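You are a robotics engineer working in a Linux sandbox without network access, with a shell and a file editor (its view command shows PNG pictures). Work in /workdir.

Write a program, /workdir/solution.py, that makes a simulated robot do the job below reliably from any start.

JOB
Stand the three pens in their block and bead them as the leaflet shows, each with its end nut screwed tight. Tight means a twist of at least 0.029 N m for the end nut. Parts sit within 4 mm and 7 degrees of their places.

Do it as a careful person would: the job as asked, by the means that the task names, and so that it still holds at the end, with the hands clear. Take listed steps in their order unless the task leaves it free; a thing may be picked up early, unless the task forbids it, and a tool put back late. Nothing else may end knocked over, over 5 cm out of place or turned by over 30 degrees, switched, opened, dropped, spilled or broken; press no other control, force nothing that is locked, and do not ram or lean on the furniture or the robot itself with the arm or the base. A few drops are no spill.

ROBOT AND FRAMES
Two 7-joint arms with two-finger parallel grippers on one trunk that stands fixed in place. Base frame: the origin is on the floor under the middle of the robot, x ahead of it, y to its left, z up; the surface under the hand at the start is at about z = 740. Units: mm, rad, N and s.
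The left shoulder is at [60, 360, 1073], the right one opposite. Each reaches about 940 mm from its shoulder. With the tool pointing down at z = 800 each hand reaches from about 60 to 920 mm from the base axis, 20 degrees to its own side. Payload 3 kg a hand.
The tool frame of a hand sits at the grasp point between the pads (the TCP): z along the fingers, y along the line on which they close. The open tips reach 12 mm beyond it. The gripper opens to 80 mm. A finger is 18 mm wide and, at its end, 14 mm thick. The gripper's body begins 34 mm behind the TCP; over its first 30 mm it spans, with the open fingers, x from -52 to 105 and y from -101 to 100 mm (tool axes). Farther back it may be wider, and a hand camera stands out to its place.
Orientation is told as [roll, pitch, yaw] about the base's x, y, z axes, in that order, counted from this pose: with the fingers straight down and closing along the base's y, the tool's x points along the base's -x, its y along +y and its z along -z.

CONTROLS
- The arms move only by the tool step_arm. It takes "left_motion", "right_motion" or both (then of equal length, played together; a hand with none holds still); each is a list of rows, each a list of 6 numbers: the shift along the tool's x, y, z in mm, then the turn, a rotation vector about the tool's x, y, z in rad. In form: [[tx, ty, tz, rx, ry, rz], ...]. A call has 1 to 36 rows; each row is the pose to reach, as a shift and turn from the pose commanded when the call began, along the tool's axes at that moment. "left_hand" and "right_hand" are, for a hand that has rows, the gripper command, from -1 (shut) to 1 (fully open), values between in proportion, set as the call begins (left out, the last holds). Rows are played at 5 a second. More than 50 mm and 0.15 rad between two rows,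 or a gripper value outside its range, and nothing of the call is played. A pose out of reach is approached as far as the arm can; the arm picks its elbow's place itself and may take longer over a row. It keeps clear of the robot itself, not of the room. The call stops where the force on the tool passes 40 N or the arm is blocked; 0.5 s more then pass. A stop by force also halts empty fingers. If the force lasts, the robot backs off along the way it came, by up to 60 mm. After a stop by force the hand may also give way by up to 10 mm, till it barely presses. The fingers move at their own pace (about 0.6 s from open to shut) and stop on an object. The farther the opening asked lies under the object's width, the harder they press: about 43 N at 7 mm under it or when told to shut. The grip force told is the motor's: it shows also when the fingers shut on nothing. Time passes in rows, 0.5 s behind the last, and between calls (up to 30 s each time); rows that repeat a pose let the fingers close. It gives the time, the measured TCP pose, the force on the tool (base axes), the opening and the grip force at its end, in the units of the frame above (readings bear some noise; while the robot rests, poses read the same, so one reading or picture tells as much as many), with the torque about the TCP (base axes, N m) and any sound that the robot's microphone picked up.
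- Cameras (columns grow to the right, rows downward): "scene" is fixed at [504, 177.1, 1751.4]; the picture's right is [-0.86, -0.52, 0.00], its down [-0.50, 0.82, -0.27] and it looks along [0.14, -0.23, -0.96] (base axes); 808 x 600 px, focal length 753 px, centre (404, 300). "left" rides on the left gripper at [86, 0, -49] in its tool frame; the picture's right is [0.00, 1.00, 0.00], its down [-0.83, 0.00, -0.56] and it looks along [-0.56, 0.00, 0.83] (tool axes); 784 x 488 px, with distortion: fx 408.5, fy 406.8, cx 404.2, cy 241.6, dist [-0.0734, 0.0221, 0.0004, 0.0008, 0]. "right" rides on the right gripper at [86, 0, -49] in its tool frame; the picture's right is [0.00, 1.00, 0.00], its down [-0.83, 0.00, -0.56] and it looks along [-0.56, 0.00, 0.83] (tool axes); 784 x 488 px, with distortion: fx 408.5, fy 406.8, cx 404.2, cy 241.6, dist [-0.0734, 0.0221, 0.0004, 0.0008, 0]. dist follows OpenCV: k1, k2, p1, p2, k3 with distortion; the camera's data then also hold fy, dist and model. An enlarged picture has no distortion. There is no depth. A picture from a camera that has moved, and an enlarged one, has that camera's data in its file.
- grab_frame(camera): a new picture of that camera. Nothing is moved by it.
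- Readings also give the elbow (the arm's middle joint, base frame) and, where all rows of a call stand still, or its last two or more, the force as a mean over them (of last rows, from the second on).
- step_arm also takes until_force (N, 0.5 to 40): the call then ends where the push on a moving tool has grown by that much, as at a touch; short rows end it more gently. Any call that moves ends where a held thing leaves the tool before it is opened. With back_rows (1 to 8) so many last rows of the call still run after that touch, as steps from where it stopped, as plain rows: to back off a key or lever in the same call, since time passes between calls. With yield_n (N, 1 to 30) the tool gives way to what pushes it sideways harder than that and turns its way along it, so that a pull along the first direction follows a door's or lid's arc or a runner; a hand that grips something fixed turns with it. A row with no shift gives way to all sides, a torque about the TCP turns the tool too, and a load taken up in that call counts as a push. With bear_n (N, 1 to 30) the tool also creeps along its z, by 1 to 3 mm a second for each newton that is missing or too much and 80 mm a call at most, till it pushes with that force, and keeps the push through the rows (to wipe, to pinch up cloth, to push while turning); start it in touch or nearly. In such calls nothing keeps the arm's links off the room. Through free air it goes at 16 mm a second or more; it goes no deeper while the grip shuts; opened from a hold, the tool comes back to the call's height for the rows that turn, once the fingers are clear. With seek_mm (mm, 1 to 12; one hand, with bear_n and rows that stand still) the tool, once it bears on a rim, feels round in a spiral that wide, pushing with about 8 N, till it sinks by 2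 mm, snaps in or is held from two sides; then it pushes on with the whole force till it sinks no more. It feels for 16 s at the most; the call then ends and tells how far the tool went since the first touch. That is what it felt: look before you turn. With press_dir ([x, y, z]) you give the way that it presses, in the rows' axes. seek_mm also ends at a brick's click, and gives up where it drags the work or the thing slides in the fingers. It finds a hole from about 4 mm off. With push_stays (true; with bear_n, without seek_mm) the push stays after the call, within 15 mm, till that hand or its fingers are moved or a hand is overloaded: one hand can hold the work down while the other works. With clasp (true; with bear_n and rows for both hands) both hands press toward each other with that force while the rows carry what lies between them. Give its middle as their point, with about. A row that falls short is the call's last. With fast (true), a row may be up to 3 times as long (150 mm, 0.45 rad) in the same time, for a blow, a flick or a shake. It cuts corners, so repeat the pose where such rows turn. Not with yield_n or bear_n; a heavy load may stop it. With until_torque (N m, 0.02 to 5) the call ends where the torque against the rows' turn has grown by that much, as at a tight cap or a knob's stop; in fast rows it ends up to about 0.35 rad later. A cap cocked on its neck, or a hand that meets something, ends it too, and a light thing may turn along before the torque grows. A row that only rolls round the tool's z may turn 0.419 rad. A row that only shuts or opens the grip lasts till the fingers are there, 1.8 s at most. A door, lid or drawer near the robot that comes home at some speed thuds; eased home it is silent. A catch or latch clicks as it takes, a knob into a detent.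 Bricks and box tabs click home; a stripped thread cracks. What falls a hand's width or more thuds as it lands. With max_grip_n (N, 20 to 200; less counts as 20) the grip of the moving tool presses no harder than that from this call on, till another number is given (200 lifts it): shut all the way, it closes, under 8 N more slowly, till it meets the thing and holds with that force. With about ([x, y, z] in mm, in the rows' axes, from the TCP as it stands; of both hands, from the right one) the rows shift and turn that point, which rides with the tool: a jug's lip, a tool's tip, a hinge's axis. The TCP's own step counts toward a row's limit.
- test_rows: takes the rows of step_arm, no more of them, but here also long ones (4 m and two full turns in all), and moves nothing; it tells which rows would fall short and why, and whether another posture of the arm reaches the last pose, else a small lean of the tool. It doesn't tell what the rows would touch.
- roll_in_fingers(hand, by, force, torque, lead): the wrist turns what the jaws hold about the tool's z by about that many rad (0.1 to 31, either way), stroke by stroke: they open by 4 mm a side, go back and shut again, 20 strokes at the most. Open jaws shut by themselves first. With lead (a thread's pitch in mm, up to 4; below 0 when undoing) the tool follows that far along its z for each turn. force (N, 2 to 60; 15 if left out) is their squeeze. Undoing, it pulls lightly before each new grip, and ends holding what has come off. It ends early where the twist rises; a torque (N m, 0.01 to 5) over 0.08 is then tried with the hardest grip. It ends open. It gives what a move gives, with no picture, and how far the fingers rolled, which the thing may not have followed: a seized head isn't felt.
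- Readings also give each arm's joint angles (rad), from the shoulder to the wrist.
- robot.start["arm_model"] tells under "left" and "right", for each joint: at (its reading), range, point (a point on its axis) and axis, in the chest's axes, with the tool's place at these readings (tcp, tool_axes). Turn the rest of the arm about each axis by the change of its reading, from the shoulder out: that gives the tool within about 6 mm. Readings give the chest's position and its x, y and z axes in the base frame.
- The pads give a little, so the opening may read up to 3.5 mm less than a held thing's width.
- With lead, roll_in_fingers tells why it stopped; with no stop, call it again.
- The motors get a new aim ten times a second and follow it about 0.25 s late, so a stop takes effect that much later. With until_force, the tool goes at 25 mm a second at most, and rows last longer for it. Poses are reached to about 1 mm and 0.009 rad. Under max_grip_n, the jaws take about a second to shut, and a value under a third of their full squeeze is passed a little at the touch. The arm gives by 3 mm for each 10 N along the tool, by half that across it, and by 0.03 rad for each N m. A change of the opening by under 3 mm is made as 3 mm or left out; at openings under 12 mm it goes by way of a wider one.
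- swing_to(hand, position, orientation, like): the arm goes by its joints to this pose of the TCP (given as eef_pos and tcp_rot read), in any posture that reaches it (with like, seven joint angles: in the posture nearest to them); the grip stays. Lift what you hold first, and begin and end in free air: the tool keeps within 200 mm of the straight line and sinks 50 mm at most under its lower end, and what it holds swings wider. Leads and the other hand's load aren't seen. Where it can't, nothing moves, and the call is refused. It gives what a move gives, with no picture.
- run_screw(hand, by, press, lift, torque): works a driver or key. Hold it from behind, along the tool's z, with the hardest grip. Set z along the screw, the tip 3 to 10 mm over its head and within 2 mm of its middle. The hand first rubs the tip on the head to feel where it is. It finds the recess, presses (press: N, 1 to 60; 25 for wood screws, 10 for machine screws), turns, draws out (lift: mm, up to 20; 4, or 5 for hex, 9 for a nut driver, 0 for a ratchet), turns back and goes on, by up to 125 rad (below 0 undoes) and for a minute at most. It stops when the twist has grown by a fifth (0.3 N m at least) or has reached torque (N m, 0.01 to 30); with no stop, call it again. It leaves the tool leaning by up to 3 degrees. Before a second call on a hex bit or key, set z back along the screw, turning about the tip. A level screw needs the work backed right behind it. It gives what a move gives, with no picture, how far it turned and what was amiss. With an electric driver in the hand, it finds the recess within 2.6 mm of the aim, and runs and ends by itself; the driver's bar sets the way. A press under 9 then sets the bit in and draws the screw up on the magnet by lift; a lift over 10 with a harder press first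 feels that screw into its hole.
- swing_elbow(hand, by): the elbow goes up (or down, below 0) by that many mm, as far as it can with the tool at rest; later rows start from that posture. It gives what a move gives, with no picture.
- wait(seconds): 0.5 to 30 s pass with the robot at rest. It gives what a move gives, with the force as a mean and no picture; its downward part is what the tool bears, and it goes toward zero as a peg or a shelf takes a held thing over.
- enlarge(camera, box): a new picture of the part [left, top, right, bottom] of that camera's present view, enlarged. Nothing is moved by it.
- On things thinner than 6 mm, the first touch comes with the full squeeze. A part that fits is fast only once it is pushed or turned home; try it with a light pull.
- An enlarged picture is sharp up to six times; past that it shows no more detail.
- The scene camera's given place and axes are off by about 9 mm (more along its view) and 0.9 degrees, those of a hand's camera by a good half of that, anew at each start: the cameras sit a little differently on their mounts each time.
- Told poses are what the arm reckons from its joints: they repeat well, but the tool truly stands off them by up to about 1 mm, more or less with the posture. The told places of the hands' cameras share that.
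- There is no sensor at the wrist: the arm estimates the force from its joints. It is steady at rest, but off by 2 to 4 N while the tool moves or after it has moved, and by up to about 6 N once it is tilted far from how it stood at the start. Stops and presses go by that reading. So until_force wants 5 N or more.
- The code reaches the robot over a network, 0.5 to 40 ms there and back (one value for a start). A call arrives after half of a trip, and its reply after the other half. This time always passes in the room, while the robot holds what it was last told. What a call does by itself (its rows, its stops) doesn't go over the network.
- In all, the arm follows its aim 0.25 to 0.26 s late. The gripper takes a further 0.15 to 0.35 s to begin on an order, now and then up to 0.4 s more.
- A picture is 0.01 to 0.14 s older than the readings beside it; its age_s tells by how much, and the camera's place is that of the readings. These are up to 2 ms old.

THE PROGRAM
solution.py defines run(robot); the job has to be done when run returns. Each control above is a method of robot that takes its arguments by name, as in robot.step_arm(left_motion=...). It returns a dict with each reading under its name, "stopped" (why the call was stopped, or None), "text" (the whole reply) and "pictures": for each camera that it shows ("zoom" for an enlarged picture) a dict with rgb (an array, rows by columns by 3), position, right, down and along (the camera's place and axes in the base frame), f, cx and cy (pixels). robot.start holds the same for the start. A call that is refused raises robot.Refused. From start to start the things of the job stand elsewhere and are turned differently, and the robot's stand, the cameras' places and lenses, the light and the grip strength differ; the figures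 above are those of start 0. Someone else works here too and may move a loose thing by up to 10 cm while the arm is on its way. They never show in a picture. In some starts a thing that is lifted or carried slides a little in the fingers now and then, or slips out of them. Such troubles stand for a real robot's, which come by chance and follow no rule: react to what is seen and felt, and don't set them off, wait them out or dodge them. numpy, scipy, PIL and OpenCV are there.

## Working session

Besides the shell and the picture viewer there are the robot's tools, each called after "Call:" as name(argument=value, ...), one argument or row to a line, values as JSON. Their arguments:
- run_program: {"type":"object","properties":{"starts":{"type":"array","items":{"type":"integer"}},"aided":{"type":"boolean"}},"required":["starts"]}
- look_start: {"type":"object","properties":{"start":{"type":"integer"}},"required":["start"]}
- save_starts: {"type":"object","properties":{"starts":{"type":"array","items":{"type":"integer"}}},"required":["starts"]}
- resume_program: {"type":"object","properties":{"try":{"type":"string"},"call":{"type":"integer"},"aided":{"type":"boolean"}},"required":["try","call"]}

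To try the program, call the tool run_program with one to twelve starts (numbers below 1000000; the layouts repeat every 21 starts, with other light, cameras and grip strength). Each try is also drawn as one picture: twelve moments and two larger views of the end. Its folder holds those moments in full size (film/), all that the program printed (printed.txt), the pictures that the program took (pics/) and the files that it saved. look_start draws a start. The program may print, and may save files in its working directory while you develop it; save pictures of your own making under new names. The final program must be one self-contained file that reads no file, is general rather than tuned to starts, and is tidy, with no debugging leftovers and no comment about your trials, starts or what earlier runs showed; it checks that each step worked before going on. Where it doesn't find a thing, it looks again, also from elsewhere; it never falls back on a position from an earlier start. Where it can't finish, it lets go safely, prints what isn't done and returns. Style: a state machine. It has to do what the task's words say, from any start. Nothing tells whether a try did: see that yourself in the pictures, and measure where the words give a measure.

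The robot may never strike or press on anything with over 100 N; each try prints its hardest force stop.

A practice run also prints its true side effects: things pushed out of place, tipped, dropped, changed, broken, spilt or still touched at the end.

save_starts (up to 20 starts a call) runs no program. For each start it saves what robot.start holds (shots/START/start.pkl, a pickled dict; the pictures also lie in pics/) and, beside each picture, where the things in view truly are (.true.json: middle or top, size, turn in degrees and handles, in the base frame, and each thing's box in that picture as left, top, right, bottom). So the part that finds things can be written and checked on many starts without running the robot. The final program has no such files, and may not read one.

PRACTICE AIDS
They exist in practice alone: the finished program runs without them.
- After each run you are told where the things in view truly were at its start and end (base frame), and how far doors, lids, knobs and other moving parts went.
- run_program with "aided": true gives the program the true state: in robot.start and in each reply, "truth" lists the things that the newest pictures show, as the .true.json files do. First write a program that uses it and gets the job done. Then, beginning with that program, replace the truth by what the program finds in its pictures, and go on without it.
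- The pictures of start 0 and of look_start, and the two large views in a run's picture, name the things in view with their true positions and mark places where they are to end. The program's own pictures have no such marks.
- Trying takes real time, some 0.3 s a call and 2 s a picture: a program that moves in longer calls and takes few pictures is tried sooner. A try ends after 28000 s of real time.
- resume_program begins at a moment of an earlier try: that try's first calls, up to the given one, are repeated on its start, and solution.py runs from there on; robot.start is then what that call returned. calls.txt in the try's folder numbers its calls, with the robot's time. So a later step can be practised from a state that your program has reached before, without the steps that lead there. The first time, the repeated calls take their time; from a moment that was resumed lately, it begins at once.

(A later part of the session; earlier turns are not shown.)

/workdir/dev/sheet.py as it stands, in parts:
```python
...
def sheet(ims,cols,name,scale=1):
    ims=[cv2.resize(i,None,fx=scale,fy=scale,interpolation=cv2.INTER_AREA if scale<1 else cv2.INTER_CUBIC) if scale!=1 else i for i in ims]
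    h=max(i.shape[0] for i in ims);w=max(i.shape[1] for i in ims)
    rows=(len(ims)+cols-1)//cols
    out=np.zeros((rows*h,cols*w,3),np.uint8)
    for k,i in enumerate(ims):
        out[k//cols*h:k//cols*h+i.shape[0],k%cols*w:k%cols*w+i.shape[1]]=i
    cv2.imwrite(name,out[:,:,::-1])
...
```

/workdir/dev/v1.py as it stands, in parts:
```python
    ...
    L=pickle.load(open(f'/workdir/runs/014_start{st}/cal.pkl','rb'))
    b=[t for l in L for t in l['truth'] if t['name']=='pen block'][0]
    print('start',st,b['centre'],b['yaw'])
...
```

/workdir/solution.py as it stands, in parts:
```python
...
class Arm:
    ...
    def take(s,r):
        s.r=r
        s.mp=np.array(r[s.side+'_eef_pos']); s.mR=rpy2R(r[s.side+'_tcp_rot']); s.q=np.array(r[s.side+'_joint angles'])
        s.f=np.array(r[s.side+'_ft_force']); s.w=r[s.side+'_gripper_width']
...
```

```bash
cd /workdir; cat > src/a_base.py <<'E'
"""Stands three pens in their block, beads them as the leaflet shows and screws their end nuts tight.

Lengths are in mm in the robot's base frame. Azimuths and tilts are in degrees, other angles in rad.
"""
import itertools

import cv2
import numpy as np
from scipy.spatial.transform import Rotation

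UP = np.array([0.0, 0.0, 1.0])
TABLE = 740.0


class Setback(Exception):
    """A step did not work out; the state machine looks again and retries."""


# ---------------------------------------------------------------------------------------------- geometry

def norm(v):
    return np.linalg.norm(v, axis=-1)


def unit(v):
    return v / norm(v)[..., None]


def turn(vector):
    """Rotation matrix of a rotation vector."""
    return cv2.Rodrigues(np.asarray(vector, float))[0]


def turn_between(first, second):
    """Rotation vector from one orientation to another, in the axes of the first."""
    return Rotation.from_matrix(first.T @ second).as_rotvec()


def heading(azimuth):
    return np.array([np.cos(np.radians(azimuth)), np.sin(np.radians(azimuth)), 0.0])


def azimuth_of(v):
    return np.degrees(np.arctan2(v[1], v[0]))


def wrapped(degrees):
    return (degrees + 180) % 360 - 180


def at_height(point, z):
    return np.array([point[0], point[1], z])


def tool(azimuth, tilt=0.0):
    """Tool axes with the camera's side toward the azimuth and the fingers leaning that way by the tilt."""
    return turn(UP * np.radians(azimuth)) @ turn([0, -np.radians(tilt), 0]) @ np.diag([1.0, -1.0, -1.0])


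def spin(axis, angles):
    """Stack of rotation matrices about the y (1) or z (2) axis."""
    i, j = (axis + 1) % 3, (axis + 2) % 3
    out = np.zeros((len(angles), 3, 3))
    out[:, axis, axis] = 1
    out[:, i, i] = out[:, j, j] = np.cos(angles)
    out[:, j, i], out[:, i, j] = np.sin(angles), -np.sin(angles)
    return out

E
cat > src/b_arm.py <<'E'

# -------------------------------------------------------------------------------------------------- arms

LEVEL = tool(180)                                   # the orientation that reads as [0, 0, 0]
UPPER_ARM = np.array([82.5, 0.0, 316.0])            # link vectors: shoulder to elbow, elbow to wrist, wrist to TCP
FOREARM = np.array([-82.5, 0.0, 384.0])
WRIST_TO_TCP = np.array([-88.0, 0.0, 207.0])
CAMERA_PLACE = np.array([86.0, 0.0, -49.0])         # nominal camera mount in the tool frame
CAMERA_AXES = unit(np.array([[0, 1, 0], [-0.827, 0, -0.562], [-0.562, 0, 0.827]])).T
TRAVEL_Z = 1000.0


class Arm:
    """One arm: its latest readings, its postures and its moves."""

    def __init__(self, robot, side):
        model = robot.start["arm_model"][side]
        self.robot, self.side = robot, side
        self.sign = 1 if side == "left" else -1
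        self.limits = np.array(model["range"])
        self.shoulder = np.add(robot.start["chest position"], model["point"][0])
        self.mount = np.zeros(6)                    # true camera against the told one: shift and turn
        self.read(robot.start)

    def read(self, reply):
        self.p = np.array(reply[self.side + "_eef_pos"])
        self.R = Rotation.from_euler("xyz", reply[self.side + "_tcp_rot"]).as_matrix() @ LEVEL
        self.joints = np.array(reply[self.side + "_joint angles"])
        self.width = reply[self.side + "_gripper_width"]
        return reply

    def postures(self, p, R):
        """All postures for a tool pose: rows of seven joint angles, the elbow and the wrist."""
        q7 = np.linspace(*self.limits[6], 160)
        r6 = R @ spin(2, self.sign * q7)
        wrist = p - r6 @ WRIST_TO_TCP
        span = wrist - self.shoulder
        upper, fore = norm(UPPER_ARM), norm(FOREARM)
        cosine = (norm(span) ** 2 - upper ** 2 - fore ** 2) / (2 * upper * fore)
        q4 = np.arccos(UPPER_ARM @ FOREARM / upper / fore) + np.arccos(np.clip(cosine, -1, 1))
        span4 = spin(1, -q4) @ UPPER_ARM + FOREARM
        span6 = np.einsum("nji,nj->ni", r6, span)
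        ratio = span4[:, 2] / np.hypot(span6[:, 0], span6[:, 2])
        solvable = (np.abs(cosine) < 1) & (np.abs(ratio) < 1)
        found = []
        for flip in (1, -1):
            q6 = np.arctan2(-span6[:, 0], span6[:, 2]) + flip * np.arccos(np.clip(ratio, -1, 1))
            q6 = (q6 + np.pi / 2) % (2 * np.pi) - np.pi / 2
            span5 = np.einsum("nij,nj->ni", spin(1, q6), span6)
            q5 = np.arctan2(-span5[:, 1] * span4[:, 0], span5[:, 0] * span4[:, 0])
            r3 = r6 @ spin(1, -q6) @ spin(2, -q5) @ spin(1, -q4)
            for lean in (1, -1):
                q1 = np.arctan2(lean * r3[:, 1, 2], lean * r3[:, 0, 2])
                q2 = lean * np.arccos(np.clip(r3[:, 2, 2], -1, 1))
                q3 = np.arctan2(lean * r3[:, 2, 1], -lean * r3[:, 2, 0])
                mirror = -self.sign
                found.append(np.c_[mirror * q1, q2, mirror * q3, q4, mirror * q5, q6, q7,
                                   self.shoulder + r3 @ UPPER_ARM, wrist][solvable])
        return np.vstack(found)

    def posture(self, p, R, near=None):
        """The easiest posture for a tool pose (or the one nearest to a given one) and its strain, or None."""
        rows = self.postures(p, R)
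        room = np.minimum(rows[:, :7] - self.limits[:, 0], self.limits[:, 1] - rows[:, :7])
        room[:, 3] = np.minimum(room[:, 3], rows[:, 3] - 0.6)
        usable = (room.min(axis=1) > 0.08) & (rows[:, 9] > self.shoulder[2] - 30)
        if not usable.any():
            return None, np.inf
        rows, room = rows[usable], room[usable]
        strain = rows[:, 2] ** 2 + 0.3 * rows[:, 4] ** 2 + (0.1 / room).sum(axis=1)
        best = np.argmin(strain if near is None else norm(rows[:, :7] - near[:7]))
        return rows[best], strain[best]

    def play(self, rows, opening=None, **options):
        options[self.side + "_motion"] = np.asarray(rows, float).tolist()
        if opening is not None:
            options[self.side + "_hand"] = float(np.clip(opening / 40 - 1, -1, 1))
        return self.read(self.robot.step_arm(**options))["stopped"]

    def move(self, p, R=None, pace=40.0, rest=0, **options):
        """Straight move to a pose, at so many mm a row. Returns why it was stopped, or None."""
        while True:
            way = np.r_[self.R.T @ (p - self.p), np.zeros(3) if R is None else turn_between(self.R, R)]
            count = int(max(norm(way[:3]) / pace, norm(way[3:]) / 0.14)) + 1
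            shares = np.r_[np.arange(1, count + 1) / count, np.ones(rest)]
            stopped = self.play(np.outer(shares[:36], way), **options)
            if stopped or len(shares) <= 36:
                return stopped

    def go(self, p, R=None, **options):
        """A move through free air, which has to arrive."""
        stopped = self.move(p, R, **options)
        if stopped or norm(self.p - p) > 4 or (R is not None and norm(turn_between(self.R, R)) > 0.04):
            raise Setback(f"the {self.side} arm did not get to {np.round(p)}: {stopped or 'it fell short'}")

    def settle(self, p):
        """Takes out what is left of the position error."""
        for _ in range(3):
            if norm(self.p - p) > 0.3:
                self.go(p, rest=1)

    def grip(self, opening, **options):
        self.play(np.zeros((3, 6)), opening, **options)

    def swing(self, p, R, posture):
        """Goes by the joints to a pose in a given posture."""
        angles = Rotation.from_matrix(R @ LEVEL.T).as_euler("xyz")
        reply = self.read(self.robot.swing_to(hand=self.side, position=p.tolist(), orientation=angles.tolist(),
                                              like=posture[:7].tolist()))
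        if reply["stopped"] or norm(self.p - p) > 5:
            raise Setback(f"the {self.side} arm did not swing to {np.round(p)}: {reply['stopped']}")

    def aim(self, target, R, distance):
        """TCP position from which the camera looks straight at a target."""
        return target - R @ (CAMERA_PLACE + distance * CAMERA_AXES[:, 2])

    def look(self, points=None, margin=12.0):
        """An undistorted picture: the whole view, or enlarged around some points."""
        size = np.array(self.robot.start["pictures"][self.side]["rgb"].shape[1::-1])
        low, high = np.zeros(2), size
        if points is not None:
            lens = self.robot.start["pictures"][self.side]
            seen = (np.atleast_2d(points) - self.p - self.R @ (CAMERA_PLACE + CAMERA_AXES @ self.mount[:3]))
            seen = seen @ self.R @ CAMERA_AXES @ turn(self.mount[3:])
            depth = np.maximum(seen[:, 2:], 20)
            slope = seen[:, :2] / depth
            slope *= 1 + lens["dist"][0] * np.minimum(norm(slope)[:, None], 1.2) ** 2
            corners = np.r_[slope - margin / depth, slope + margin / depth] * lens["f"] + [lens["cx"], lens["cy"]]
            half = size / 2 * np.clip((np.ptp(corners, axis=0) / size).max(), 1 / 6, 1)
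            middle = np.clip((corners.min(axis=0) + corners.max(axis=0)) / 2, half, size - half)
            low, high = middle - half, middle + half
        reply = self.robot.enlarge(camera=self.side, box=[int(v) for v in (*low, *high)])
        return View(reply["pictures"]["zoom"], self)

E
cat > dev/e9.py <<'E'
import pickle,time
np.set_printoptions(precision=2, suppress=True, linewidth=160)
LOG=[]
class View:
    def __init__(s,pic,arm):
        LOG.append(dict(side=arm.side,pic={k:v for k,v in pic.items() if k!='rgb'},shape=pic['rgb'].shape,p=arm.p,R=arm.R,w=arm.width,tag=TAG[0]))
TAG=['']
def run(robot):
    A={s:Arm(robot,s) for s in ('left','right')}
    T={}; errs=[]
    def note(r):
        for t in r.get('truth',[]):
            k=t['name']
            if k=='end nut':
                k=next((n for n in T if n.startswith('nut') and norm(np.subtract(T[n]['centre'],t['centre']))<5),'nut%d'%sum(n.startswith('nut') for n in T))
            if k in T and norm(np.subtract(T[k]['centre'],t['centre']))>3: print('MOVED',k,T[k]['centre'],t['centre'],r['time'])
            T[k]=t
    note(robot.start)
    enl=robot.enlarge
    class Rb:
        def __getattr__(s,k): return getattr(robot,k)
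        def enlarge(s,**kw):
            r=enl(**kw); note(r); s.last=r; return r
    rb=Rb()
    for a in A.values(): a.robot=rb
    def shot(a,tag,pts=None,margin=12):
        TAG[0]=tag; a.look(pts,margin); LOG[-1]['truth']=dict(T); LOG[-1]['p2']=rb.last.get(a.side+'_eef_pos')
    def swing(a,p,R):
        q,c=a.posture(p,R)
        if q is None: return False
        try:
            if a.p[2]<960: a.go(at_height(a.p,980))
            a.swing(p,R,q); return True
        except (Setback,robot.Refused) as e: print('swing',p,str(e)[:150]); return False
    def park(a): swing(a,np.array([480,a.sign*480,1050.]),tool(180))
    park(A['right'])
    for side in ('left','right'):
        a=A[side]
        for y in (380,220,60):
            if swing(a,np.array([640,a.sign*y,1060.]),tool(180,10)): shot(a,'survey')
        if side=='left':
            shot(a,'leaf',np.array([[940,50,760],[1000,50,950]]))
        B=np.array(T['pen block']['centre'],float)
        nuts=np.array([t['centre'] for k,t in T.items() if k.startswith('nut') and t['centre'][2]>750],float)
        for tag,c in ([('calblock',B)] if side=='left' else [('calboard',at_height(nuts.mean(0),748)),('calblock',B)]):
            out=azimuth_of(c-a.shoulder)
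            for daz,tilt,d in ((180,0,330),(180,25,240),(240,0,250),(120,0,250),(70,10,250),(20,30,250),(-70,10,250),(180,-20,250)):
                R=tool(out+daz,tilt); p=a.aim(c,R,d)
                if a.posture(p,R)[0] is None: continue
                if swing(a,at_height(p,max(p[2],960)),R) and not a.move(p,R,rest=1): shot(a,tag)
        for k in list(T):
            c=np.array(T[k]['centre'],float)
            if k=='pen block' or (c[1]>60)!=(side=='left'): continue
            out=azimuth_of(c-a.shoulder)
            opts=[(T[k]['yaw']+90,-15),(T[k]['yaw']+90,0),(T[k]['yaw']+90,10)] if k.endswith('pen') else [(out+180,0),(out+20,15),(out+20,25)]
            for az,tilt in opts:
                R=tool(az,tilt); p=c-R[:,2]*75
                if all(a.posture(p+s*R[:,1],R)[0] is not None for s in (-35,35)) and swing(a,at_height(p,960),R): break
            else: print('no view',k); continue
            for s in (35,-35):
                g=p+s*R[:,1]; a.move(g,R,rest=1,opening=36); errs.append(a.p-g)
                shot(a,k,c+np.outer([-74,74],heading(T[k]['yaw']+90)) if k.endswith('pen') else c,25)
        a.grip(80); park(a)
    errs=np.array(errs); print('err',errs.mean(0),errs.std(0),'n',len(LOG),rb.last['time'],[k for k in rb.last if k!='truth'][:6])
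    pickle.dump(LOG,open('log.pkl','wb'))
E
cat src/a_base.py src/b_arm.py dev/e9.py > solution.py; python3 - <<'E'
import pickle,numpy as np,time
import solution as S
class R: start=pickle.load(open('shots/0/start.pkl','rb'))
for side in('left','right'):
    a=S.Arm(R,side); t=time.time(); print(a.joints,a.posture(a.p,a.R),a.posture(a.p,a.R,a.joints)[0],time.time()-t)
    print(a.posture(np.array([640,50,817.]),S.tool(0,88)))
E
```

```text
[ 0.27 -0.07  0.13  2.29  0.01  0.93  0.39] (array([   0.21,   -0.07,    0.19,    2.29,    0.02,    0.92,    0.38,  114.6 ,  332.85, 1393.94,  444.23,  197.93, 1228.4 ]), np.float64(0.46521218186232455)) [   0.21   -0.07    0.19    2.29    0.02    0.92    0.38  114.6   332.85 1393.94  444.23  197.93 1228.4 ] 0.0025861263275146484
(array([   0.97,    0.79,   -0.3 ,    2.04,   -2.34,    1.15,   -0.08,  238.8 ,  143.85, 1240.22,  436.19,   57.32,  911.87]), np.float64(2.3229941876589413))
[ 0.07 -0.06  0.05  2.22  0.    0.98  0.12] (array([   0.35,   -0.06,   -0.23,    2.22,   -0.02,    0.98,    0.13,  123.38, -356.59, 1393.47,  485.57, -309.64, 1249.  ]), np.float64(0.46360813801128653)) [   0.35   -0.06   -0.23    2.22   -0.02    0.98    0.13  123.38 -356.59 1393.47  485.57 -309.64 1249.  ] 0.002019166946411133
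(array([   1.1 ,    0.91,   -0.33,    1.8 ,   -2.13,    1.06,   -0.23,  219.74, -108.44, 1206.94,  436.12,   30.17,  909.91]), np.float64(2.0184438031457717))
```

Call:
run_program(
  starts=[50,55],
  aided=true,
)

```text
start 50: the program crashed; ended at 240 s after 193 calls; force stops 0; side effects: none; picture: runs/015_start50/film.png
truly, at the start (base frame, mm): pen block middle [604.0, 134.0, 763.0], turned -87.0 degrees; pink pen middle [722.0, 443.0, 759.0], turned -97.0 degrees; white round bead middle [704.0, -245.0, 750.0], turned 24.0 degrees; red diamond bead middle [775.0, 85.0, 750.0], turned 83.0 degrees; yellow round bead middle [788.0, 143.0, 750.0], turned 9.0 degrees; teal pen middle [716.0, 392.0, 759.0], turned -97.0 degrees; blue barrel bead middle [724.0, -230.0, 750.0], turned -117.0 degrees; white diamond bead middle [739.0, -36.0, 758.0], turned 17.0 degrees; green round bead middle [769.0, 333.0, 750.0], turned -127.0 degrees; black pen middle [728.0, 493.0, 759.0], turned -97.0 degrees; orange round bead middle [649.0, -232.0, 750.0], turned 95.0 degrees; purple barrel bead middle [705.0, 178.0, 750.0], turned 51.0 degrees; pink diamond bead middle [689.0, -125.0, 758.0], turned 0.0 degrees; end nut middle [730.0, -119.0, 756.0], turned -90.0 degrees; end nut middle [730.0, -71.0, 756.0], turned -90.0 degrees; end nut middle [795.0, -168.0, 754.0], turned -121.0 degrees
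truly, at the end (base frame, mm): pen block middle [604.0, 134.0, 763.0], turned -87.0 degrees; pink pen middle [722.0, 443.0, 759.0], turned -97.0 degrees; white round bead middle [704.0, -245.0, 750.0], turned 24.0 degrees; red diamond bead middle [775.0, 85.0, 750.0], turned 83.0 degrees; yellow round bead middle [788.0, 143.0, 750.0], turned 9.0 degrees; teal pen middle [716.0, 392.0, 759.0], turned -97.0 degrees; blue barrel bead middle [724.0, -230.0, 750.0], turned -117.0 degrees; white diamond bead middle [739.0, -36.0, 758.0], turned 17.0 degrees; green round bead middle [769.0, 333.0, 750.0], turned -127.0 degrees; black pen middle [728.0, 493.0, 759.0], turned -97.0 degrees; orange round bead middle [649.0, -232.0, 750.0], turned 95.0 degrees; purple barrel bead middle [705.0, 178.0, 750.0], turned 51.0 degrees; pink diamond bead middle [689.0, -125.0, 758.0], turned 0.0 degrees; end nut middle [730.0, -119.0, 756.0], turned -90.0 degrees; end nut middle [730.0, -71.0, 756.0], turned -90.0 degrees; end nut middle [795.0, -168.0, 754.0], turned -121.0 degrees
Traceback (most recent call last):
  File "solution.py", line 266, in run
    errs=np.array(errs); print('err',errs.mean(0),errs.std(0),'n',len(LOG),rb.last['time'],[k for k in rb.last if k!='truth'][:6])
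                                                                           ~~~~~~~^^^^^^^^
KeyError: 'time'

start 55: the program crashed; ended at 217 s after 173 calls; force stops 0; side effects: none; picture: runs/015_start55/film.png
truly, at the start (base frame, mm): pen block middle [752.0, -101.0, 763.0], turned 7.0 degrees; pink pen middle [713.0, 133.0, 759.0], turned -108.0 degrees; white round bead middle [778.0, -462.0, 750.0], turned 108.0 degrees; red diamond bead middle [827.0, 0.0, 750.0], turned 162.0 degrees; yellow round bead middle [594.0, -167.0, 750.0], turned 98.0 degrees; teal pen middle [697.0, 84.0, 759.0], turned -108.0 degrees; blue barrel bead middle [575.0, -347.0, 750.0], turned -149.0 degrees; white diamond bead middle [663.0, -15.0, 750.0], turned 26.0 degrees; green round bead middle [873.0, -147.0, 750.0], turned -41.0 degrees; black pen middle [728.0, 180.0, 759.0], turned -108.0 degrees; orange round bead middle [647.0, -400.0, 750.0], turned -51.0 degrees; purple barrel bead middle [577.0, -110.0, 750.0], turned -130.0 degrees; pink diamond bead middle [729.0, -313.0, 758.0], turned -72.0 degrees; end nut middle [793.0, -306.0, 756.0], turned -95.0 degrees; end nut middle [797.0, -258.0, 756.0], turned -95.0 degrees; end nut middle [838.0, -358.0, 756.0], turned -95.0 degrees
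truly, at the end (base frame, mm): pen block middle [752.0, -101.0, 763.0], turned 7.0 degrees; pink pen middle [713.0, 133.0, 759.0], turned -108.0 degrees; white round bead middle [778.0, -462.0, 750.0], turned 108.0 degrees; red diamond bead middle [827.0, 0.0, 750.0], turned 162.0 degrees; yellow round bead middle [594.0, -167.0, 750.0], turned 98.0 degrees; teal pen middle [697.0, 84.0, 759.0], turned -108.0 degrees; blue barrel bead middle [575.0, -347.0, 750.0], turned -149.0 degrees; white diamond bead middle [663.0, -15.0, 750.0], turned 26.0 degrees; green round bead middle [873.0, -147.0, 750.0], turned -41.0 degrees; black pen middle [728.0, 180.0, 759.0], turned -108.0 degrees; orange round bead middle [647.0, -400.0, 750.0], turned -51.0 degrees; purple barrel bead middle [577.0, -110.0, 750.0], turned -130.0 degrees; pink diamond bead middle [729.0, -313.0, 758.0], turned -72.0 degrees; end nut middle [793.0, -306.0, 756.0], turned -95.0 degrees; end nut middle [797.0, -258.0, 756.0], turned -95.0 degrees; end nut middle [838.0, -358.0, 756.0], turned -95.0 degrees
Traceback (most recent call last):
  File "solution.py", line 266, in run
    errs=np.array(errs); print('err',errs.mean(0),errs.std(0),'n',len(LOG),rb.last['time'],[k for k in rb.last if k!='truth'][:6])
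                                                                           ~~~~~~~^^^^^^^^
KeyError: 'time'
```

```bash
cd /workdir; sed -i "s/,rb.last\['time'\],\[k for k in rb.last if k!='truth'\]\[:6\])/)/" dev/e9.py; cat src/a_base.py src/b_arm.py dev/e9.py > solution.py; rm -rf runs/015_*
```

```text
(no output)
```

Call:
run_program(
  starts=[50,52,55,56,61,62,46,42],
  aided=true,
)

```text
start 50: the program ran to its end; ended at 243 s after 193 calls; force stops 0; side effects: none; picture: runs/016_start50/film.png
truly, at the start (base frame, mm): pen block middle [604.0, 134.0, 763.0], turned -87.0 degrees; pink pen middle [722.0, 443.0, 759.0], turned -97.0 degrees; white round bead middle [704.0, -245.0, 750.0], turned 24.0 degrees; red diamond bead middle [775.0, 85.0, 750.0], turned 83.0 degrees; yellow round bead middle [788.0, 143.0, 750.0], turned 9.0 degrees; teal pen middle [716.0, 392.0, 759.0], turned -97.0 degrees; blue barrel bead middle [724.0, -230.0, 750.0], turned -117.0 degrees; white diamond bead middle [739.0, -36.0, 758.0], turned 17.0 degrees; green round bead middle [769.0, 333.0, 750.0], turned -127.0 degrees; black pen middle [728.0, 493.0, 759.0], turned -97.0 degrees; orange round bead middle [649.0, -232.0, 750.0], turned 95.0 degrees; purple barrel bead middle [705.0, 178.0, 750.0], turned 51.0 degrees; pink diamond bead middle [689.0, -125.0, 758.0], turned 0.0 degrees; end nut middle [730.0, -119.0, 756.0], turned -90.0 degrees; end nut middle [730.0, -71.0, 756.0], turned -90.0 degrees; end nut middle [795.0, -168.0, 754.0], turned -121.0 degrees
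truly, at the end (base frame, mm): pen block middle [604.0, 134.0, 763.0], turned -87.0 degrees; pink pen middle [722.0, 443.0, 759.0], turned -97.0 degrees; white round bead middle [704.0, -245.0, 750.0], turned 24.0 degrees; red diamond bead middle [775.0, 85.0, 750.0], turned 83.0 degrees; yellow round bead middle [788.0, 143.0, 750.0], turned 9.0 degrees; teal pen middle [716.0, 392.0, 759.0], turned -97.0 degrees; blue barrel bead middle [724.0, -230.0, 750.0], turned -117.0 degrees; white diamond bead middle [739.0, -36.0, 758.0], turned 17.0 degrees; green round bead middle [769.0, 333.0, 750.0], turned -127.0 degrees; black pen middle [728.0, 493.0, 759.0], turned -97.0 degrees; orange round bead middle [649.0, -232.0, 750.0], turned 95.0 degrees; purple barrel bead middle [705.0, 178.0, 750.0], turned 51.0 degrees; pink diamond bead middle [689.0, -125.0, 758.0], turned 0.0 degrees; end nut middle [730.0, -119.0, 756.0], turned -90.0 degrees; end nut middle [730.0, -71.0, 756.0], turned -90.0 degrees; end nut middle [795.0, -168.0, 754.0], turned -121.0 degrees
err [-0.06  0.04 -0.05] [0.47 0.68 0.41] n 59

start 52: the program ran to its end; ended at 247 s after 185 calls; force stops 0; side effects: none; picture: runs/016_start52/film.png
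truly, at the start (base frame, mm): pen block middle [703.0, 149.0, 763.0], turned -1.0 degrees; pink pen middle [721.0, 377.0, 759.0], turned -81.0 degrees; white round bead middle [608.0, -182.0, 750.0], turned -77.0 degrees; red diamond bead middle [598.0, 61.0, 750.0], turned 144.0 degrees; yellow round bead middle [694.0, 75.0, 750.0], turned -117.0 degrees; teal pen middle [730.0, 327.0, 759.0], turned -80.0 degrees; blue barrel bead middle [817.0, -204.0, 758.0], turned -86.0 degrees; white diamond bead middle [716.0, -21.0, 758.0], turned 35.0 degrees; green round bead middle [742.0, 250.0, 750.0], turned 14.0 degrees; black pen middle [713.0, 427.0, 759.0], turned -81.0 degrees; orange round bead middle [736.0, -308.0, 750.0], turned 74.0 degrees; purple barrel bead middle [815.0, 46.0, 750.0], turned -117.0 degrees; pink diamond bead middle [621.0, -102.0, 750.0], turned -77.0 degrees; end nut middle [742.0, -136.0, 756.0], turned -89.0 degrees; end nut middle [740.0, -88.0, 756.0], turned -89.0 degrees; end nut middle [843.0, -177.0, 747.0], turned 85.0 degrees
truly, at the end (base frame, mm): pen block middle [703.0, 149.0, 763.0], turned -1.0 degrees; pink pen middle [721.0, 377.0, 759.0], turned -81.0 degrees; white round bead middle [608.0, -182.0, 750.0], turned -77.0 degrees; red diamond bead middle [598.0, 61.0, 750.0], turned 144.0 degrees; yellow round bead middle [694.0, 75.0, 750.0], turned -117.0 degrees; teal pen middle [730.0, 327.0, 759.0], turned -80.0 degrees; blue barrel bead middle [817.0, -204.0, 758.0], turned -86.0 degrees; white diamond bead middle [716.0, -21.0, 758.0], turned 35.0 degrees; green round bead middle [742.0, 250.0, 750.0], turned 14.0 degrees; black pen middle [713.0, 427.0, 759.0], turned -81.0 degrees; orange round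 bead middle [736.0, -308.0, 750.0], turned 74.0 degrees; purple barrel bead middle [815.0, 46.0, 750.0], turned -117.0 degrees; pink diamond bead middle [621.0, -102.0, 750.0], turned -77.0 degrees; end nut middle [742.0, -136.0, 756.0], turned -89.0 degrees; end nut middle [740.0, -88.0, 756.0], turned -89.0 degrees; end nut middle [843.0, -177.0, 747.0], turned 85.0 degrees
err [-0.14 -0.2   0.02] [0.5  0.52 0.43] n 57

start 55: the program ran to its end; ended at 219 s after 173 calls; force stops 0; side effects: none; picture: runs/016_start55/film.png
truly, at the start (base frame, mm): pen block middle [752.0, -101.0, 763.0], turned 7.0 degrees; pink pen middle [713.0, 133.0, 759.0], turned -108.0 degrees; white round bead middle [778.0, -462.0, 750.0], turned 108.0 degrees; red diamond bead middle [827.0, 0.0, 750.0], turned 162.0 degrees; yellow round bead middle [594.0, -167.0, 750.0], turned 98.0 degrees; teal pen middle [697.0, 84.0, 759.0], turned -108.0 degrees; blue barrel bead middle [575.0, -347.0, 750.0], turned -149.0 degrees; white diamond bead middle [663.0, -15.0, 750.0], turned 26.0 degrees; green round bead middle [873.0, -147.0, 750.0], turned -41.0 degrees; black pen middle [728.0, 180.0, 759.0], turned -108.0 degrees; orange round bead middle [647.0, -400.0, 750.0], turned -51.0 degrees; purple barrel bead middle [577.0, -110.0, 750.0], turned -130.0 degrees; pink diamond bead middle [729.0, -313.0, 758.0], turned -72.0 degrees; end nut middle [793.0, -306.0, 756.0], turned -95.0 degrees; end nut middle [797.0, -258.0, 756.0], turned -95.0 degrees; end nut middle [838.0, -358.0, 756.0], turned -95.0 degrees
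truly, at the end (base frame, mm): pen block middle [752.0, -101.0, 763.0], turned 7.0 degrees; pink pen middle [713.0, 133.0, 759.0], turned -108.0 degrees; white round bead middle [778.0, -462.0, 750.0], turned 108.0 degrees; red diamond bead middle [827.0, 0.0, 750.0], turned 162.0 degrees; yellow round bead middle [594.0, -167.0, 750.0], turned 98.0 degrees; teal pen middle [697.0, 84.0, 759.0], turned -108.0 degrees; blue barrel bead middle [575.0, -347.0, 750.0], turned -149.0 degrees; white diamond bead middle [663.0, -15.0, 750.0], turned 26.0 degrees; green round bead middle [873.0, -147.0, 750.0], turned -41.0 degrees; black pen middle [728.0, 180.0, 759.0], turned -108.0 degrees; orange round bead middle [647.0, -400.0, 750.0], turned -51.0 degrees; purple barrel bead middle [577.0, -110.0, 750.0], turned -130.0 degrees; pink diamond bead middle [729.0, -313.0, 758.0], turned -72.0 degrees; end nut middle [793.0, -306.0, 756.0], turned -95.0 degrees; end nut middle [797.0, -258.0, 756.0], turned -95.0 degrees; end nut middle [838.0, -358.0, 756.0], turned -95.0 degrees
err [-0.01 -0.08  0.12] [0.48 0.58 0.58] n 54

start 56: the program ran to its end; ended at 224 s after 189 calls; force stops 0; side effects: none; picture: runs/016_start56/film.png
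truly, at the start (base frame, mm): pen block middle [741.0, 1.0, 763.0], turned 3.0 degrees; pink pen middle [811.0, 259.0, 759.0], turned -66.0 degrees; white round bead middle [715.0, -366.0, 750.0], turned -31.0 degrees; red diamond bead middle [687.0, -68.0, 750.0], turned 140.0 degrees; yellow round bead middle [637.0, -101.0, 750.0], turned 151.0 degrees; teal pen middle [832.0, 212.0, 759.0], turned -66.0 degrees; blue barrel bead middle [793.0, -286.0, 749.0], turned -174.0 degrees; white diamond bead middle [689.0, -132.0, 750.0], turned 170.0 degrees; green round bead middle [808.0, 80.0, 750.0], turned -87.0 degrees; black pen middle [791.0, 304.0, 759.0], turned -66.0 degrees; orange round bead middle [795.0, -336.0, 750.0], turned -57.0 degrees; purple barrel bead middle [737.0, -149.0, 758.0], turned -108.0 degrees; pink diamond bead middle [762.0, -198.0, 758.0], turned -82.0 degrees; end nut middle [811.0, -191.0, 756.0], turned -82.0 degrees; end nut middle [805.0, -143.0, 756.0], turned -82.0 degrees; end nut middle [867.0, -232.0, 756.0], turned -82.0 degrees
truly, at the end (base frame, mm): pen block middle [741.0, 1.0, 763.0], turned 3.0 degrees; pink pen middle [811.0, 259.0, 759.0], turned -66.0 degrees; white round bead middle [715.0, -366.0, 750.0], turned -31.0 degrees; red diamond bead middle [687.0, -68.0, 750.0], turned 140.0 degrees; yellow round bead middle [637.0, -101.0, 750.0], turned 151.0 degrees; teal pen middle [832.0, 212.0, 759.0], turned -66.0 degrees; blue barrel bead middle [793.0, -286.0, 749.0], turned -174.0 degrees; white diamond bead middle [689.0, -132.0, 750.0], turned 170.0 degrees; green round bead middle [808.0, 80.0, 750.0], turned -87.0 degrees; black pen middle [791.0, 304.0, 759.0], turned -66.0 degrees; orange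 round bead middle [795.0, -336.0, 750.0], turned -57.0 degrees; purple barrel bead middle [737.0, -149.0, 758.0], turned -108.0 degrees; pink diamond bead middle [762.0, -198.0, 758.0], turned -82.0 degrees; end nut middle [811.0, -191.0, 756.0], turned -82.0 degrees; end nut middle [805.0, -143.0, 756.0], turned -82.0 degrees; end nut middle [867.0, -232.0, 756.0], turned -82.0 degrees
err [-0.05 -0.19 -0.  ] [0.6  0.73 0.7 ] n 58

start 61: the program crashed; ended at 156 s after 114 calls; force stops 0; side effects: none; picture: runs/016_start61/film.png
truly, at the start (base frame, mm): pen block middle [719.0, 156.0, 763.0], turned -163.0 degrees; pink pen middle [759.0, 332.0, 759.0], turned -99.0 degrees; white round bead middle [604.0, -259.0, 750.0], turned 109.0 degrees; red diamond bead middle [784.0, 58.0, 750.0], turned -130.0 degrees; yellow round bead middle [784.0, -148.0, 758.0], turned 3.0 degrees; teal pen middle [751.0, 281.0, 759.0], turned -99.0 degrees; blue barrel bead middle [839.0, -321.0, 750.0], turned 147.0 degrees; white diamond bead middle [641.0, 20.0, 750.0], turned 61.0 degrees; green round bead middle [714.0, -5.0, 750.0], turned 78.0 degrees; black pen middle [767.0, 381.0, 759.0], turned -99.0 degrees; orange round bead middle [878.0, -152.0, 750.0], turned 134.0 degrees; purple barrel bead middle [765.0, -55.0, 750.0], turned 6.0 degrees; pink diamond bead middle [582.0, -195.0, 750.0], turned 148.0 degrees; end nut middle [730.0, -219.0, 756.0], turned -90.0 degrees; end nut middle [730.0, -171.0, 756.0], turned -90.0 degrees; end nut middle [780.0, -267.0, 756.0], turned -90.0 degrees
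truly, at the end (base frame, mm): pen block middle [719.0, 156.0, 763.0], turned -163.0 degrees; pink pen middle [759.0, 332.0, 759.0], turned -99.0 degrees; white round bead middle [604.0, -259.0, 750.0], turned 109.0 degrees; red diamond bead middle [784.0, 58.0, 750.0], turned -130.0 degrees; yellow round bead middle [742.0, -129.0, 758.0], turned 2.0 degrees; teal pen middle [751.0, 281.0, 759.0], turned -99.0 degrees; blue barrel bead middle [839.0, -321.0, 750.0], turned 147.0 degrees; white diamond bead middle [641.0, 20.0, 750.0], turned 61.0 degrees; green round bead middle [714.0, -5.0, 750.0], turned 78.0 degrees; black pen middle [767.0, 381.0, 759.0], turned -99.0 degrees; orange round bead middle [878.0, -152.0, 750.0], turned 134.0 degrees; purple barrel bead middle [765.0, -55.0, 750.0], turned 6.0 degrees; end nut middle [730.0, -219.0, 756.0], turned -90.0 degrees; end nut middle [730.0, -171.0, 756.0], turned -90.0 degrees; bead board middle [730.0, -195.0, 748.0], turned -90.0 degrees; leaflet middle [1053.0, -36.0, 873.0], turned -101.0 degrees
Traceback (most recent call last):
  File "solution.py", line 264, in run
    shot(a,k,c+np.outer([-74,74],heading(T[k]['yaw']+90)) if k.endswith('pen') else c,25)
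    ~~~~^^^^^^^^^^^^^^^^^^^^^^^^^^^^^^^^^^^^^^^^^^^^^^^^^^^^^^^^^^^^^^^^^^^^^^^^^^^^^^^^^
  File "solution.py", line 229, in shot
    TAG[0]=tag; a.look(pts,margin); LOG[-1]['truth']=dict(T); LOG[-1]['p2']=rb.last.get(a.side+'_eef_pos')
                ~~~~~~^^^^^^^^^^^^
  File "solution.py", line 200, in look
    reply = self.robot.enlarge(camera=self.side, box=[int(v) for v in (*low, *high)])
  File "solution.py", line 225, in enlarge
    r=enl(**kw); note(r); s.last=r; return r
                 ~~~~^^^
  File "solution.py", line 218, in note
    if k in T and norm(np.subtract(T[k]['centre'],t['centre']))>3: print('MOVED',k,T[k]['centre'],t['centre'],r['time'])
                                                                                                              ~^^^^^^^^
KeyError: 'time'

start 62: the program ran to its end; ended at 240 s after 193 calls; force stops 0; side effects: none; picture: runs/016_start62/film.png
truly, at the start (base frame, mm): pen block middle [675.0, 125.0, 763.0], turned 142.0 degrees; pink pen middle [831.0, 312.0, 759.0], turned -89.0 degrees; white round bead middle [586.0, -286.0, 750.0], turned -22.0 degrees; red diamond bead middle [646.0, -49.0, 750.0], turned 126.0 degrees; yellow round bead middle [803.0, -134.0, 758.0], turned 69.0 degrees; teal pen middle [833.0, 261.0, 759.0], turned -89.0 degrees; blue barrel bead middle [869.0, -236.0, 750.0], turned 163.0 degrees; white diamond bead middle [711.0, -98.0, 758.0], turned -142.0 degrees; green round bead middle [814.0, -36.0, 750.0], turned -118.0 degrees; black pen middle [830.0, 362.0, 759.0], turned -89.0 degrees; orange round bead middle [687.0, -361.0, 750.0], turned -3.0 degrees; purple barrel bead middle [808.0, 77.0, 750.0], turned -59.0 degrees; pink diamond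 bead middle [641.0, -232.0, 750.0], turned -115.0 degrees; end nut middle [730.0, -219.0, 756.0], turned -90.0 degrees; end nut middle [730.0, -171.0, 756.0], turned -90.0 degrees; end nut middle [780.0, -267.0, 756.0], turned -90.0 degrees
truly, at the end (base frame, mm): pen block middle [675.0, 125.0, 763.0], turned 142.0 degrees; pink pen middle [831.0, 312.0, 759.0], turned -89.0 degrees; white round bead middle [586.0, -286.0, 750.0], turned -22.0 degrees; red diamond bead middle [646.0, -49.0, 750.0], turned 126.0 degrees; yellow round bead middle [803.0, -134.0, 758.0], turned 69.0 degrees; teal pen middle [833.0, 261.0, 759.0], turned -89.0 degrees; blue barrel bead middle [869.0, -236.0, 750.0], turned 163.0 degrees; white diamond bead middle [711.0, -98.0, 758.0], turned -142.0 degrees; green round bead middle [814.0, -36.0, 750.0], turned -118.0 degrees; black pen middle [830.0, 362.0, 759.0], turned -89.0 degrees; orange round bead middle [687.0, -361.0, 750.0], turned -3.0 degrees; purple barrel bead middle [808.0, 77.0, 750.0], turned -59.0 degrees; pink diamond bead middle [641.0, -232.0, 750.0], turned -115.0 degrees; end nut middle [730.0, -219.0, 756.0], turned -90.0 degrees; end nut middle [730.0, -171.0, 756.0], turned -90.0 degrees; end nut middle [780.0, -267.0, 756.0], turned -90.0 degrees
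err [ 0.02  0.03 -0.08] [0.45 0.64 0.5 ] n 59

start 46: the program ran to its end; ended at 219 s after 170 calls; force stops 0; side effects: none; picture: runs/016_start46/film.png
truly, at the start (base frame, mm): pen block middle [643.0, 369.0, 763.0], turned -82.0 degrees; pink pen middle [823.0, 385.0, 759.0], turned -83.0 degrees; white round bead middle [638.0, -197.0, 750.0], turned -100.0 degrees; red diamond bead middle [650.0, 112.0, 750.0], turned -90.0 degrees; yellow round bead middle [887.0, 111.0, 750.0], turned 42.0 degrees; teal pen middle [830.0, 334.0, 759.0], turned -83.0 degrees; blue barrel bead middle [738.0, -227.0, 758.0], turned -177.0 degrees; white diamond bead middle [842.0, 30.0, 750.0], turned 64.0 degrees; green round bead middle [709.0, 137.0, 750.0], turned -116.0 degrees; black pen middle [817.0, 435.0, 759.0], turned -83.0 degrees; orange round bead middle [762.0, -283.0, 750.0], turned 116.0 degrees; purple barrel bead middle [715.0, 89.0, 750.0], turned -100.0 degrees; pink diamond bead middle [730.0, -169.0, 758.0], turned -90.0 degrees; end nut middle [780.0, -169.0, 756.0], turned -90.0 degrees; end nut middle [786.0, -104.0, 754.0], turned -109.0 degrees; end nut middle [834.0, -203.0, 754.0], turned -77.0 degrees
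truly, at the end (base frame, mm): pen block middle [643.0, 369.0, 763.0], turned -82.0 degrees; pink pen middle [823.0, 385.0, 759.0], turned -83.0 degrees; white round bead middle [638.0, -197.0, 750.0], turned -100.0 degrees; red diamond bead middle [650.0, 112.0, 750.0], turned -90.0 degrees; yellow round bead middle [887.0, 111.0, 750.0], turned 42.0 degrees; teal pen middle [830.0, 334.0, 759.0], turned -83.0 degrees; blue barrel bead middle [738.0, -227.0, 758.0], turned -177.0 degrees; white diamond bead middle [842.0, 30.0, 750.0], turned 64.0 degrees; green round bead middle [709.0, 137.0, 750.0], turned -116.0 degrees; black pen middle [817.0, 435.0, 759.0], turned -83.0 degrees; orange round bead middle [762.0, -283.0, 750.0], turned 116.0 degrees; purple barrel bead middle [715.0, 89.0, 750.0], turned -100.0 degrees; pink diamond bead middle [730.0, -169.0, 758.0], turned -90.0 degrees; end nut middle [780.0, -169.0, 756.0], turned -90.0 degrees; end nut middle [786.0, -104.0, 754.0], turned -109.0 degrees; end nut middle [834.0, -203.0, 754.0], turned -77.0 degrees
err [-0.11 -0.03 -0.  ] [0.47 0.48 0.51] n 53

start 42: the program ran to its end; ended at 227 s after 189 calls; force stops 0; side effects: none; picture: runs/016_start42/film.png
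truly, at the start (base frame, mm): pen block middle [709.0, 71.0, 763.0], turned 20.0 degrees; pink pen middle [728.0, 247.0, 759.0], turned -84.0 degrees; white round bead middle [741.0, -403.0, 750.0], turned 113.0 degrees; red diamond bead middle [597.0, -187.0, 750.0], turned -127.0 degrees; yellow round bead middle [657.0, -129.0, 750.0], turned 132.0 degrees; teal pen middle [734.0, 196.0, 759.0], turned -84.0 degrees; blue barrel bead middle [642.0, -338.0, 750.0], turned -41.0 degrees; white diamond bead middle [592.0, -61.0, 750.0], turned 68.0 degrees; green round bead middle [720.0, -39.0, 750.0], turned 43.0 degrees; black pen middle [723.0, 297.0, 759.0], turned -84.0 degrees; orange round bead middle [913.0, -250.0, 750.0], turned -35.0 degrees; purple barrel bead middle [770.0, -60.0, 750.0], turned -160.0 degrees; pink diamond bead middle [625.0, -281.0, 750.0], turned 180.0 degrees; end nut middle [787.0, -274.0, 756.0], turned -94.0 degrees; end nut middle [791.0, -226.0, 756.0], turned -94.0 degrees; end nut middle [834.0, -341.0, 754.0], turned 91.0 degrees
truly, at the end (base frame, mm): pen block middle [709.0, 71.0, 763.0], turned 20.0 degrees; pink pen middle [728.0, 247.0, 759.0], turned -84.0 degrees; white round bead middle [741.0, -403.0, 750.0], turned 113.0 degrees; red diamond bead middle [597.0, -187.0, 750.0], turned -127.0 degrees; yellow round bead middle [657.0, -129.0, 750.0], turned 132.0 degrees; teal pen middle [734.0, 196.0, 759.0], turned -84.0 degrees; blue barrel bead middle [642.0, -338.0, 750.0], turned -41.0 degrees; white diamond bead middle [592.0, -61.0, 750.0], turned 68.0 degrees; green round bead middle [720.0, -39.0, 750.0], turned 43.0 degrees; black pen middle [723.0, 297.0, 759.0], turned -84.0 degrees; orange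 round bead middle [913.0, -250.0, 750.0], turned -35.0 degrees; purple barrel bead middle [770.0, -60.0, 750.0], turned -160.0 degrees; pink diamond bead middle [625.0, -281.0, 750.0], turned 180.0 degrees; end nut middle [787.0, -274.0, 756.0], turned -94.0 degrees; end nut middle [791.0, -226.0, 756.0], turned -94.0 degrees; end nut middle [834.0, -341.0, 754.0], turned 91.0 degrees
err [-0.02 -0.04 -0.07] [0.41 0.47 0.34] n 58
```

```bash
ls /workdir/runs
```

```text
002_start1
004_start2
005_start2
006_start2
007_start2
008_start2
009_start2
010_start2
011_start2
012_start2
013_start2
014_start12
014_start3
014_start9
016_start42
016_start46
016_start50
016_start52
016_start55
016_start56
016_start61
016_start62
```

```bash
cd /workdir; cat > dev/data.py <<'E'
import pickle,glob,os,cv2,numpy as np
def load(start,run='016'):
    d=f'/workdir/runs/{run}_start{start}'
    L=pickle.load(open(d+'/log.pkl','rb'))
    fs=sorted(glob.glob(d+'/pics/*_zoom.png'),key=lambda f:int(os.path.basename(f).split('_')[0]))
    assert len(fs)==len(L),(len(fs),len(L))
    for l,f in zip(L,fs): l['pic']['rgb']=cv2.imread(f)[:,:,::-1].copy()
    return L
STARTS=[50,52,55,56,62,46,42]
E
python3 - <<'E'
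import sys; sys.path.insert(0,'dev')
from data import *; from sheet import sheet
ims=[]
for s in STARTS[:4]:
    L=load(s); S=[l for l in L if l['tag']=='survey']
    ims+=[S[1]['pic']['rgb'],S[4]['pic']['rgb']]
print({k:v for k,v in S[0]['pic'].items() if k!='rgb'})
sheet(ims,2,'view/a.png',0.9)
E
```

```text
{'position': array([ 564. ,  378.4, 1122.8]), 'right': array([ 0.001 ,  1.    , -0.0015]), 'down': array([ 9.111e-01, -3.000e-04,  4.121e-01]), 'along': array([ 0.4121, -0.0018, -0.9111]), 'f': 381.8, 'cx': 405.2, 'cy': 242.1, 'age_s': 0.029}
```

View /workdir/view/a.png

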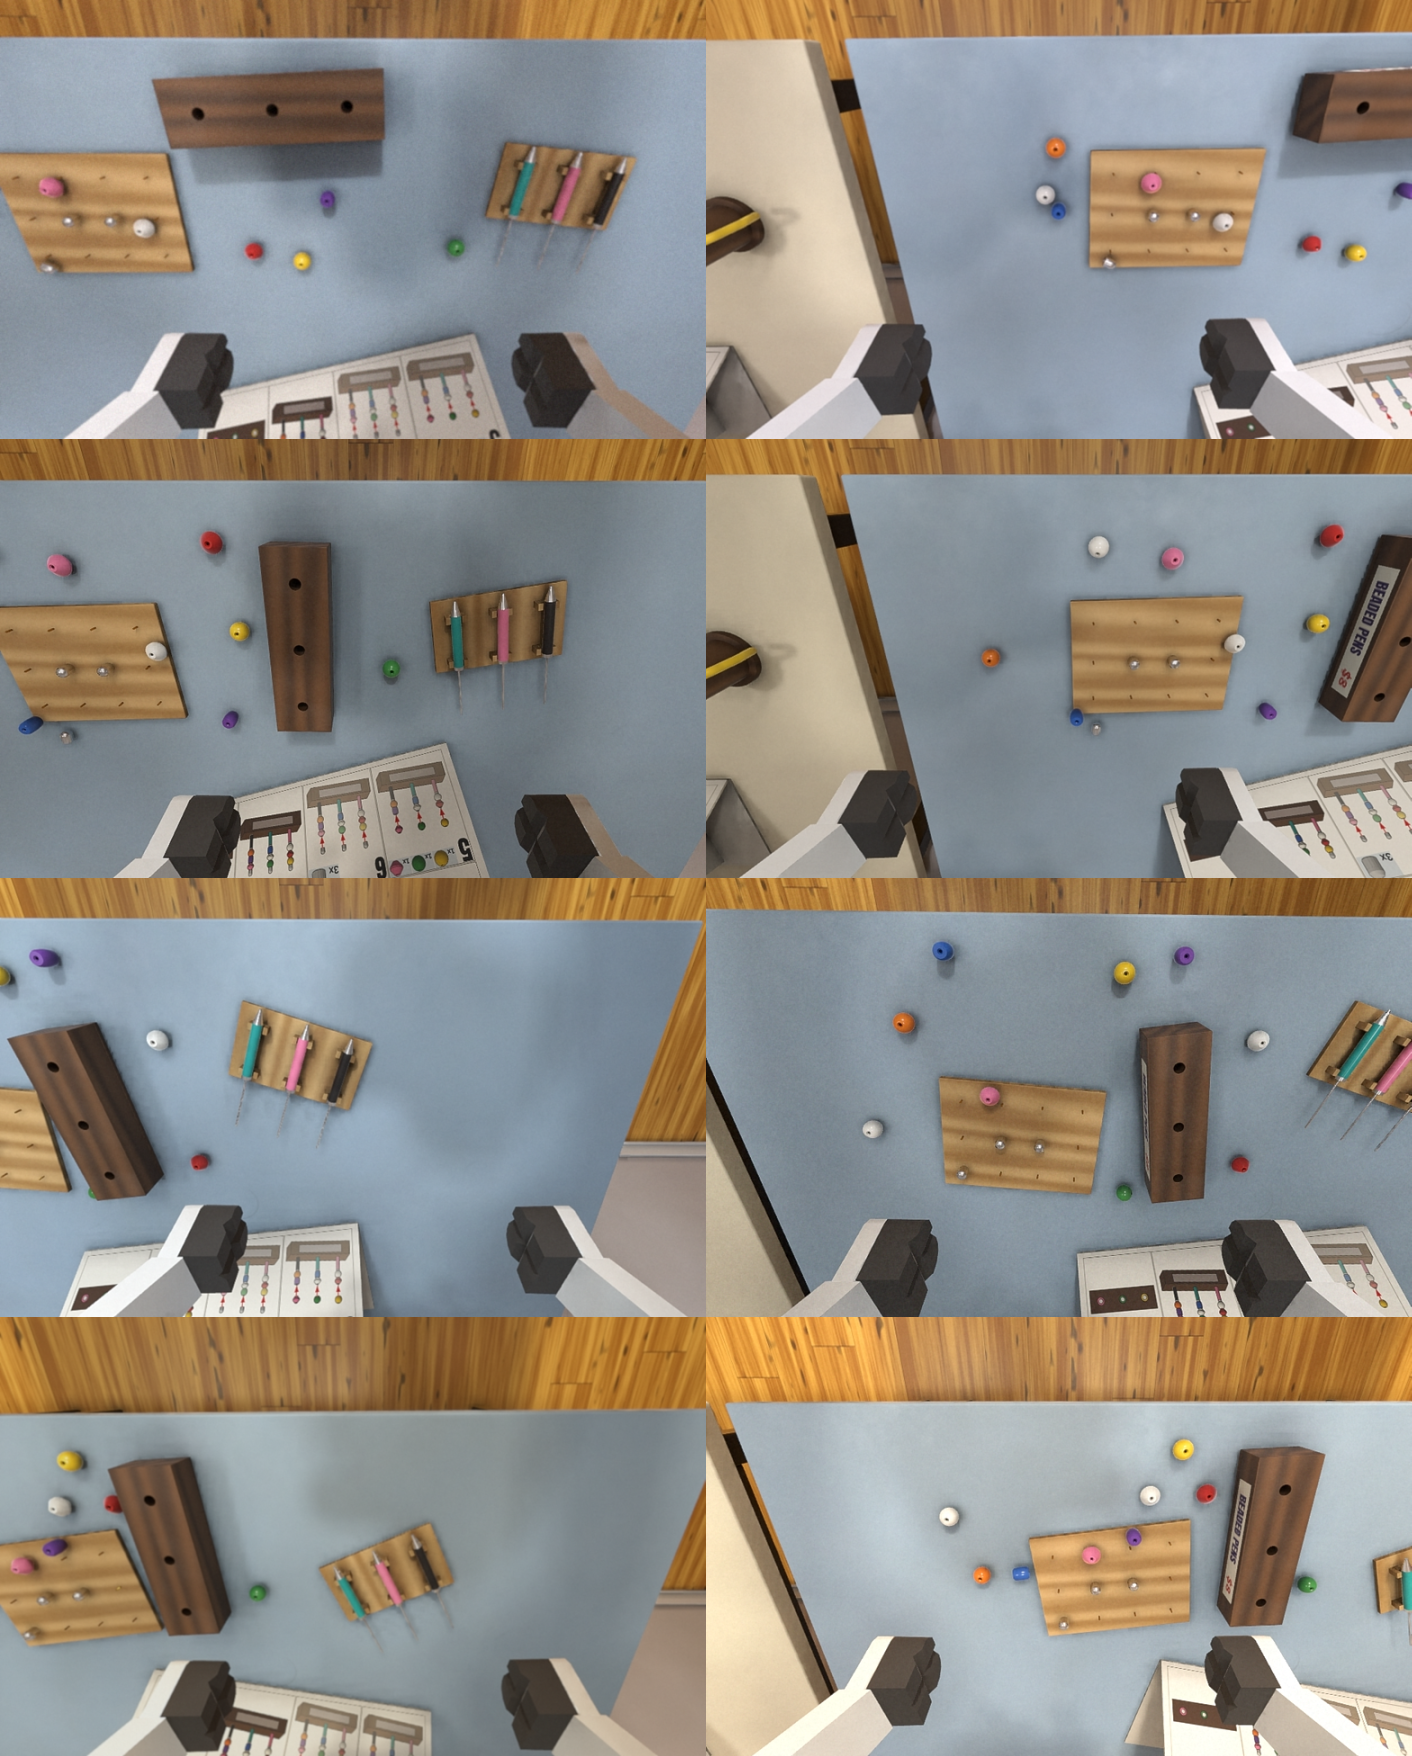

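```bash
cd /workdir; python3 - <<'E'
import sys; sys.path.insert(0,'dev')
from data import *; from sheet import sheet
ims=[]
for s in (50,52,56,46):
    L=load(s); seen=set()
    for l in L:
        if ('bead' in l['tag'] or 'nut' in l['tag']) and l['tag'] not in seen:
            seen.add(l['tag']); im=l['pic']['rgb'][44:444,192:592].copy(); ims.append(im)
    while len(ims)%12: ims.append(ims[0]*0)
sheet(ims,8,'view/a.png',0.48)
E
```

```text
(no output)
```

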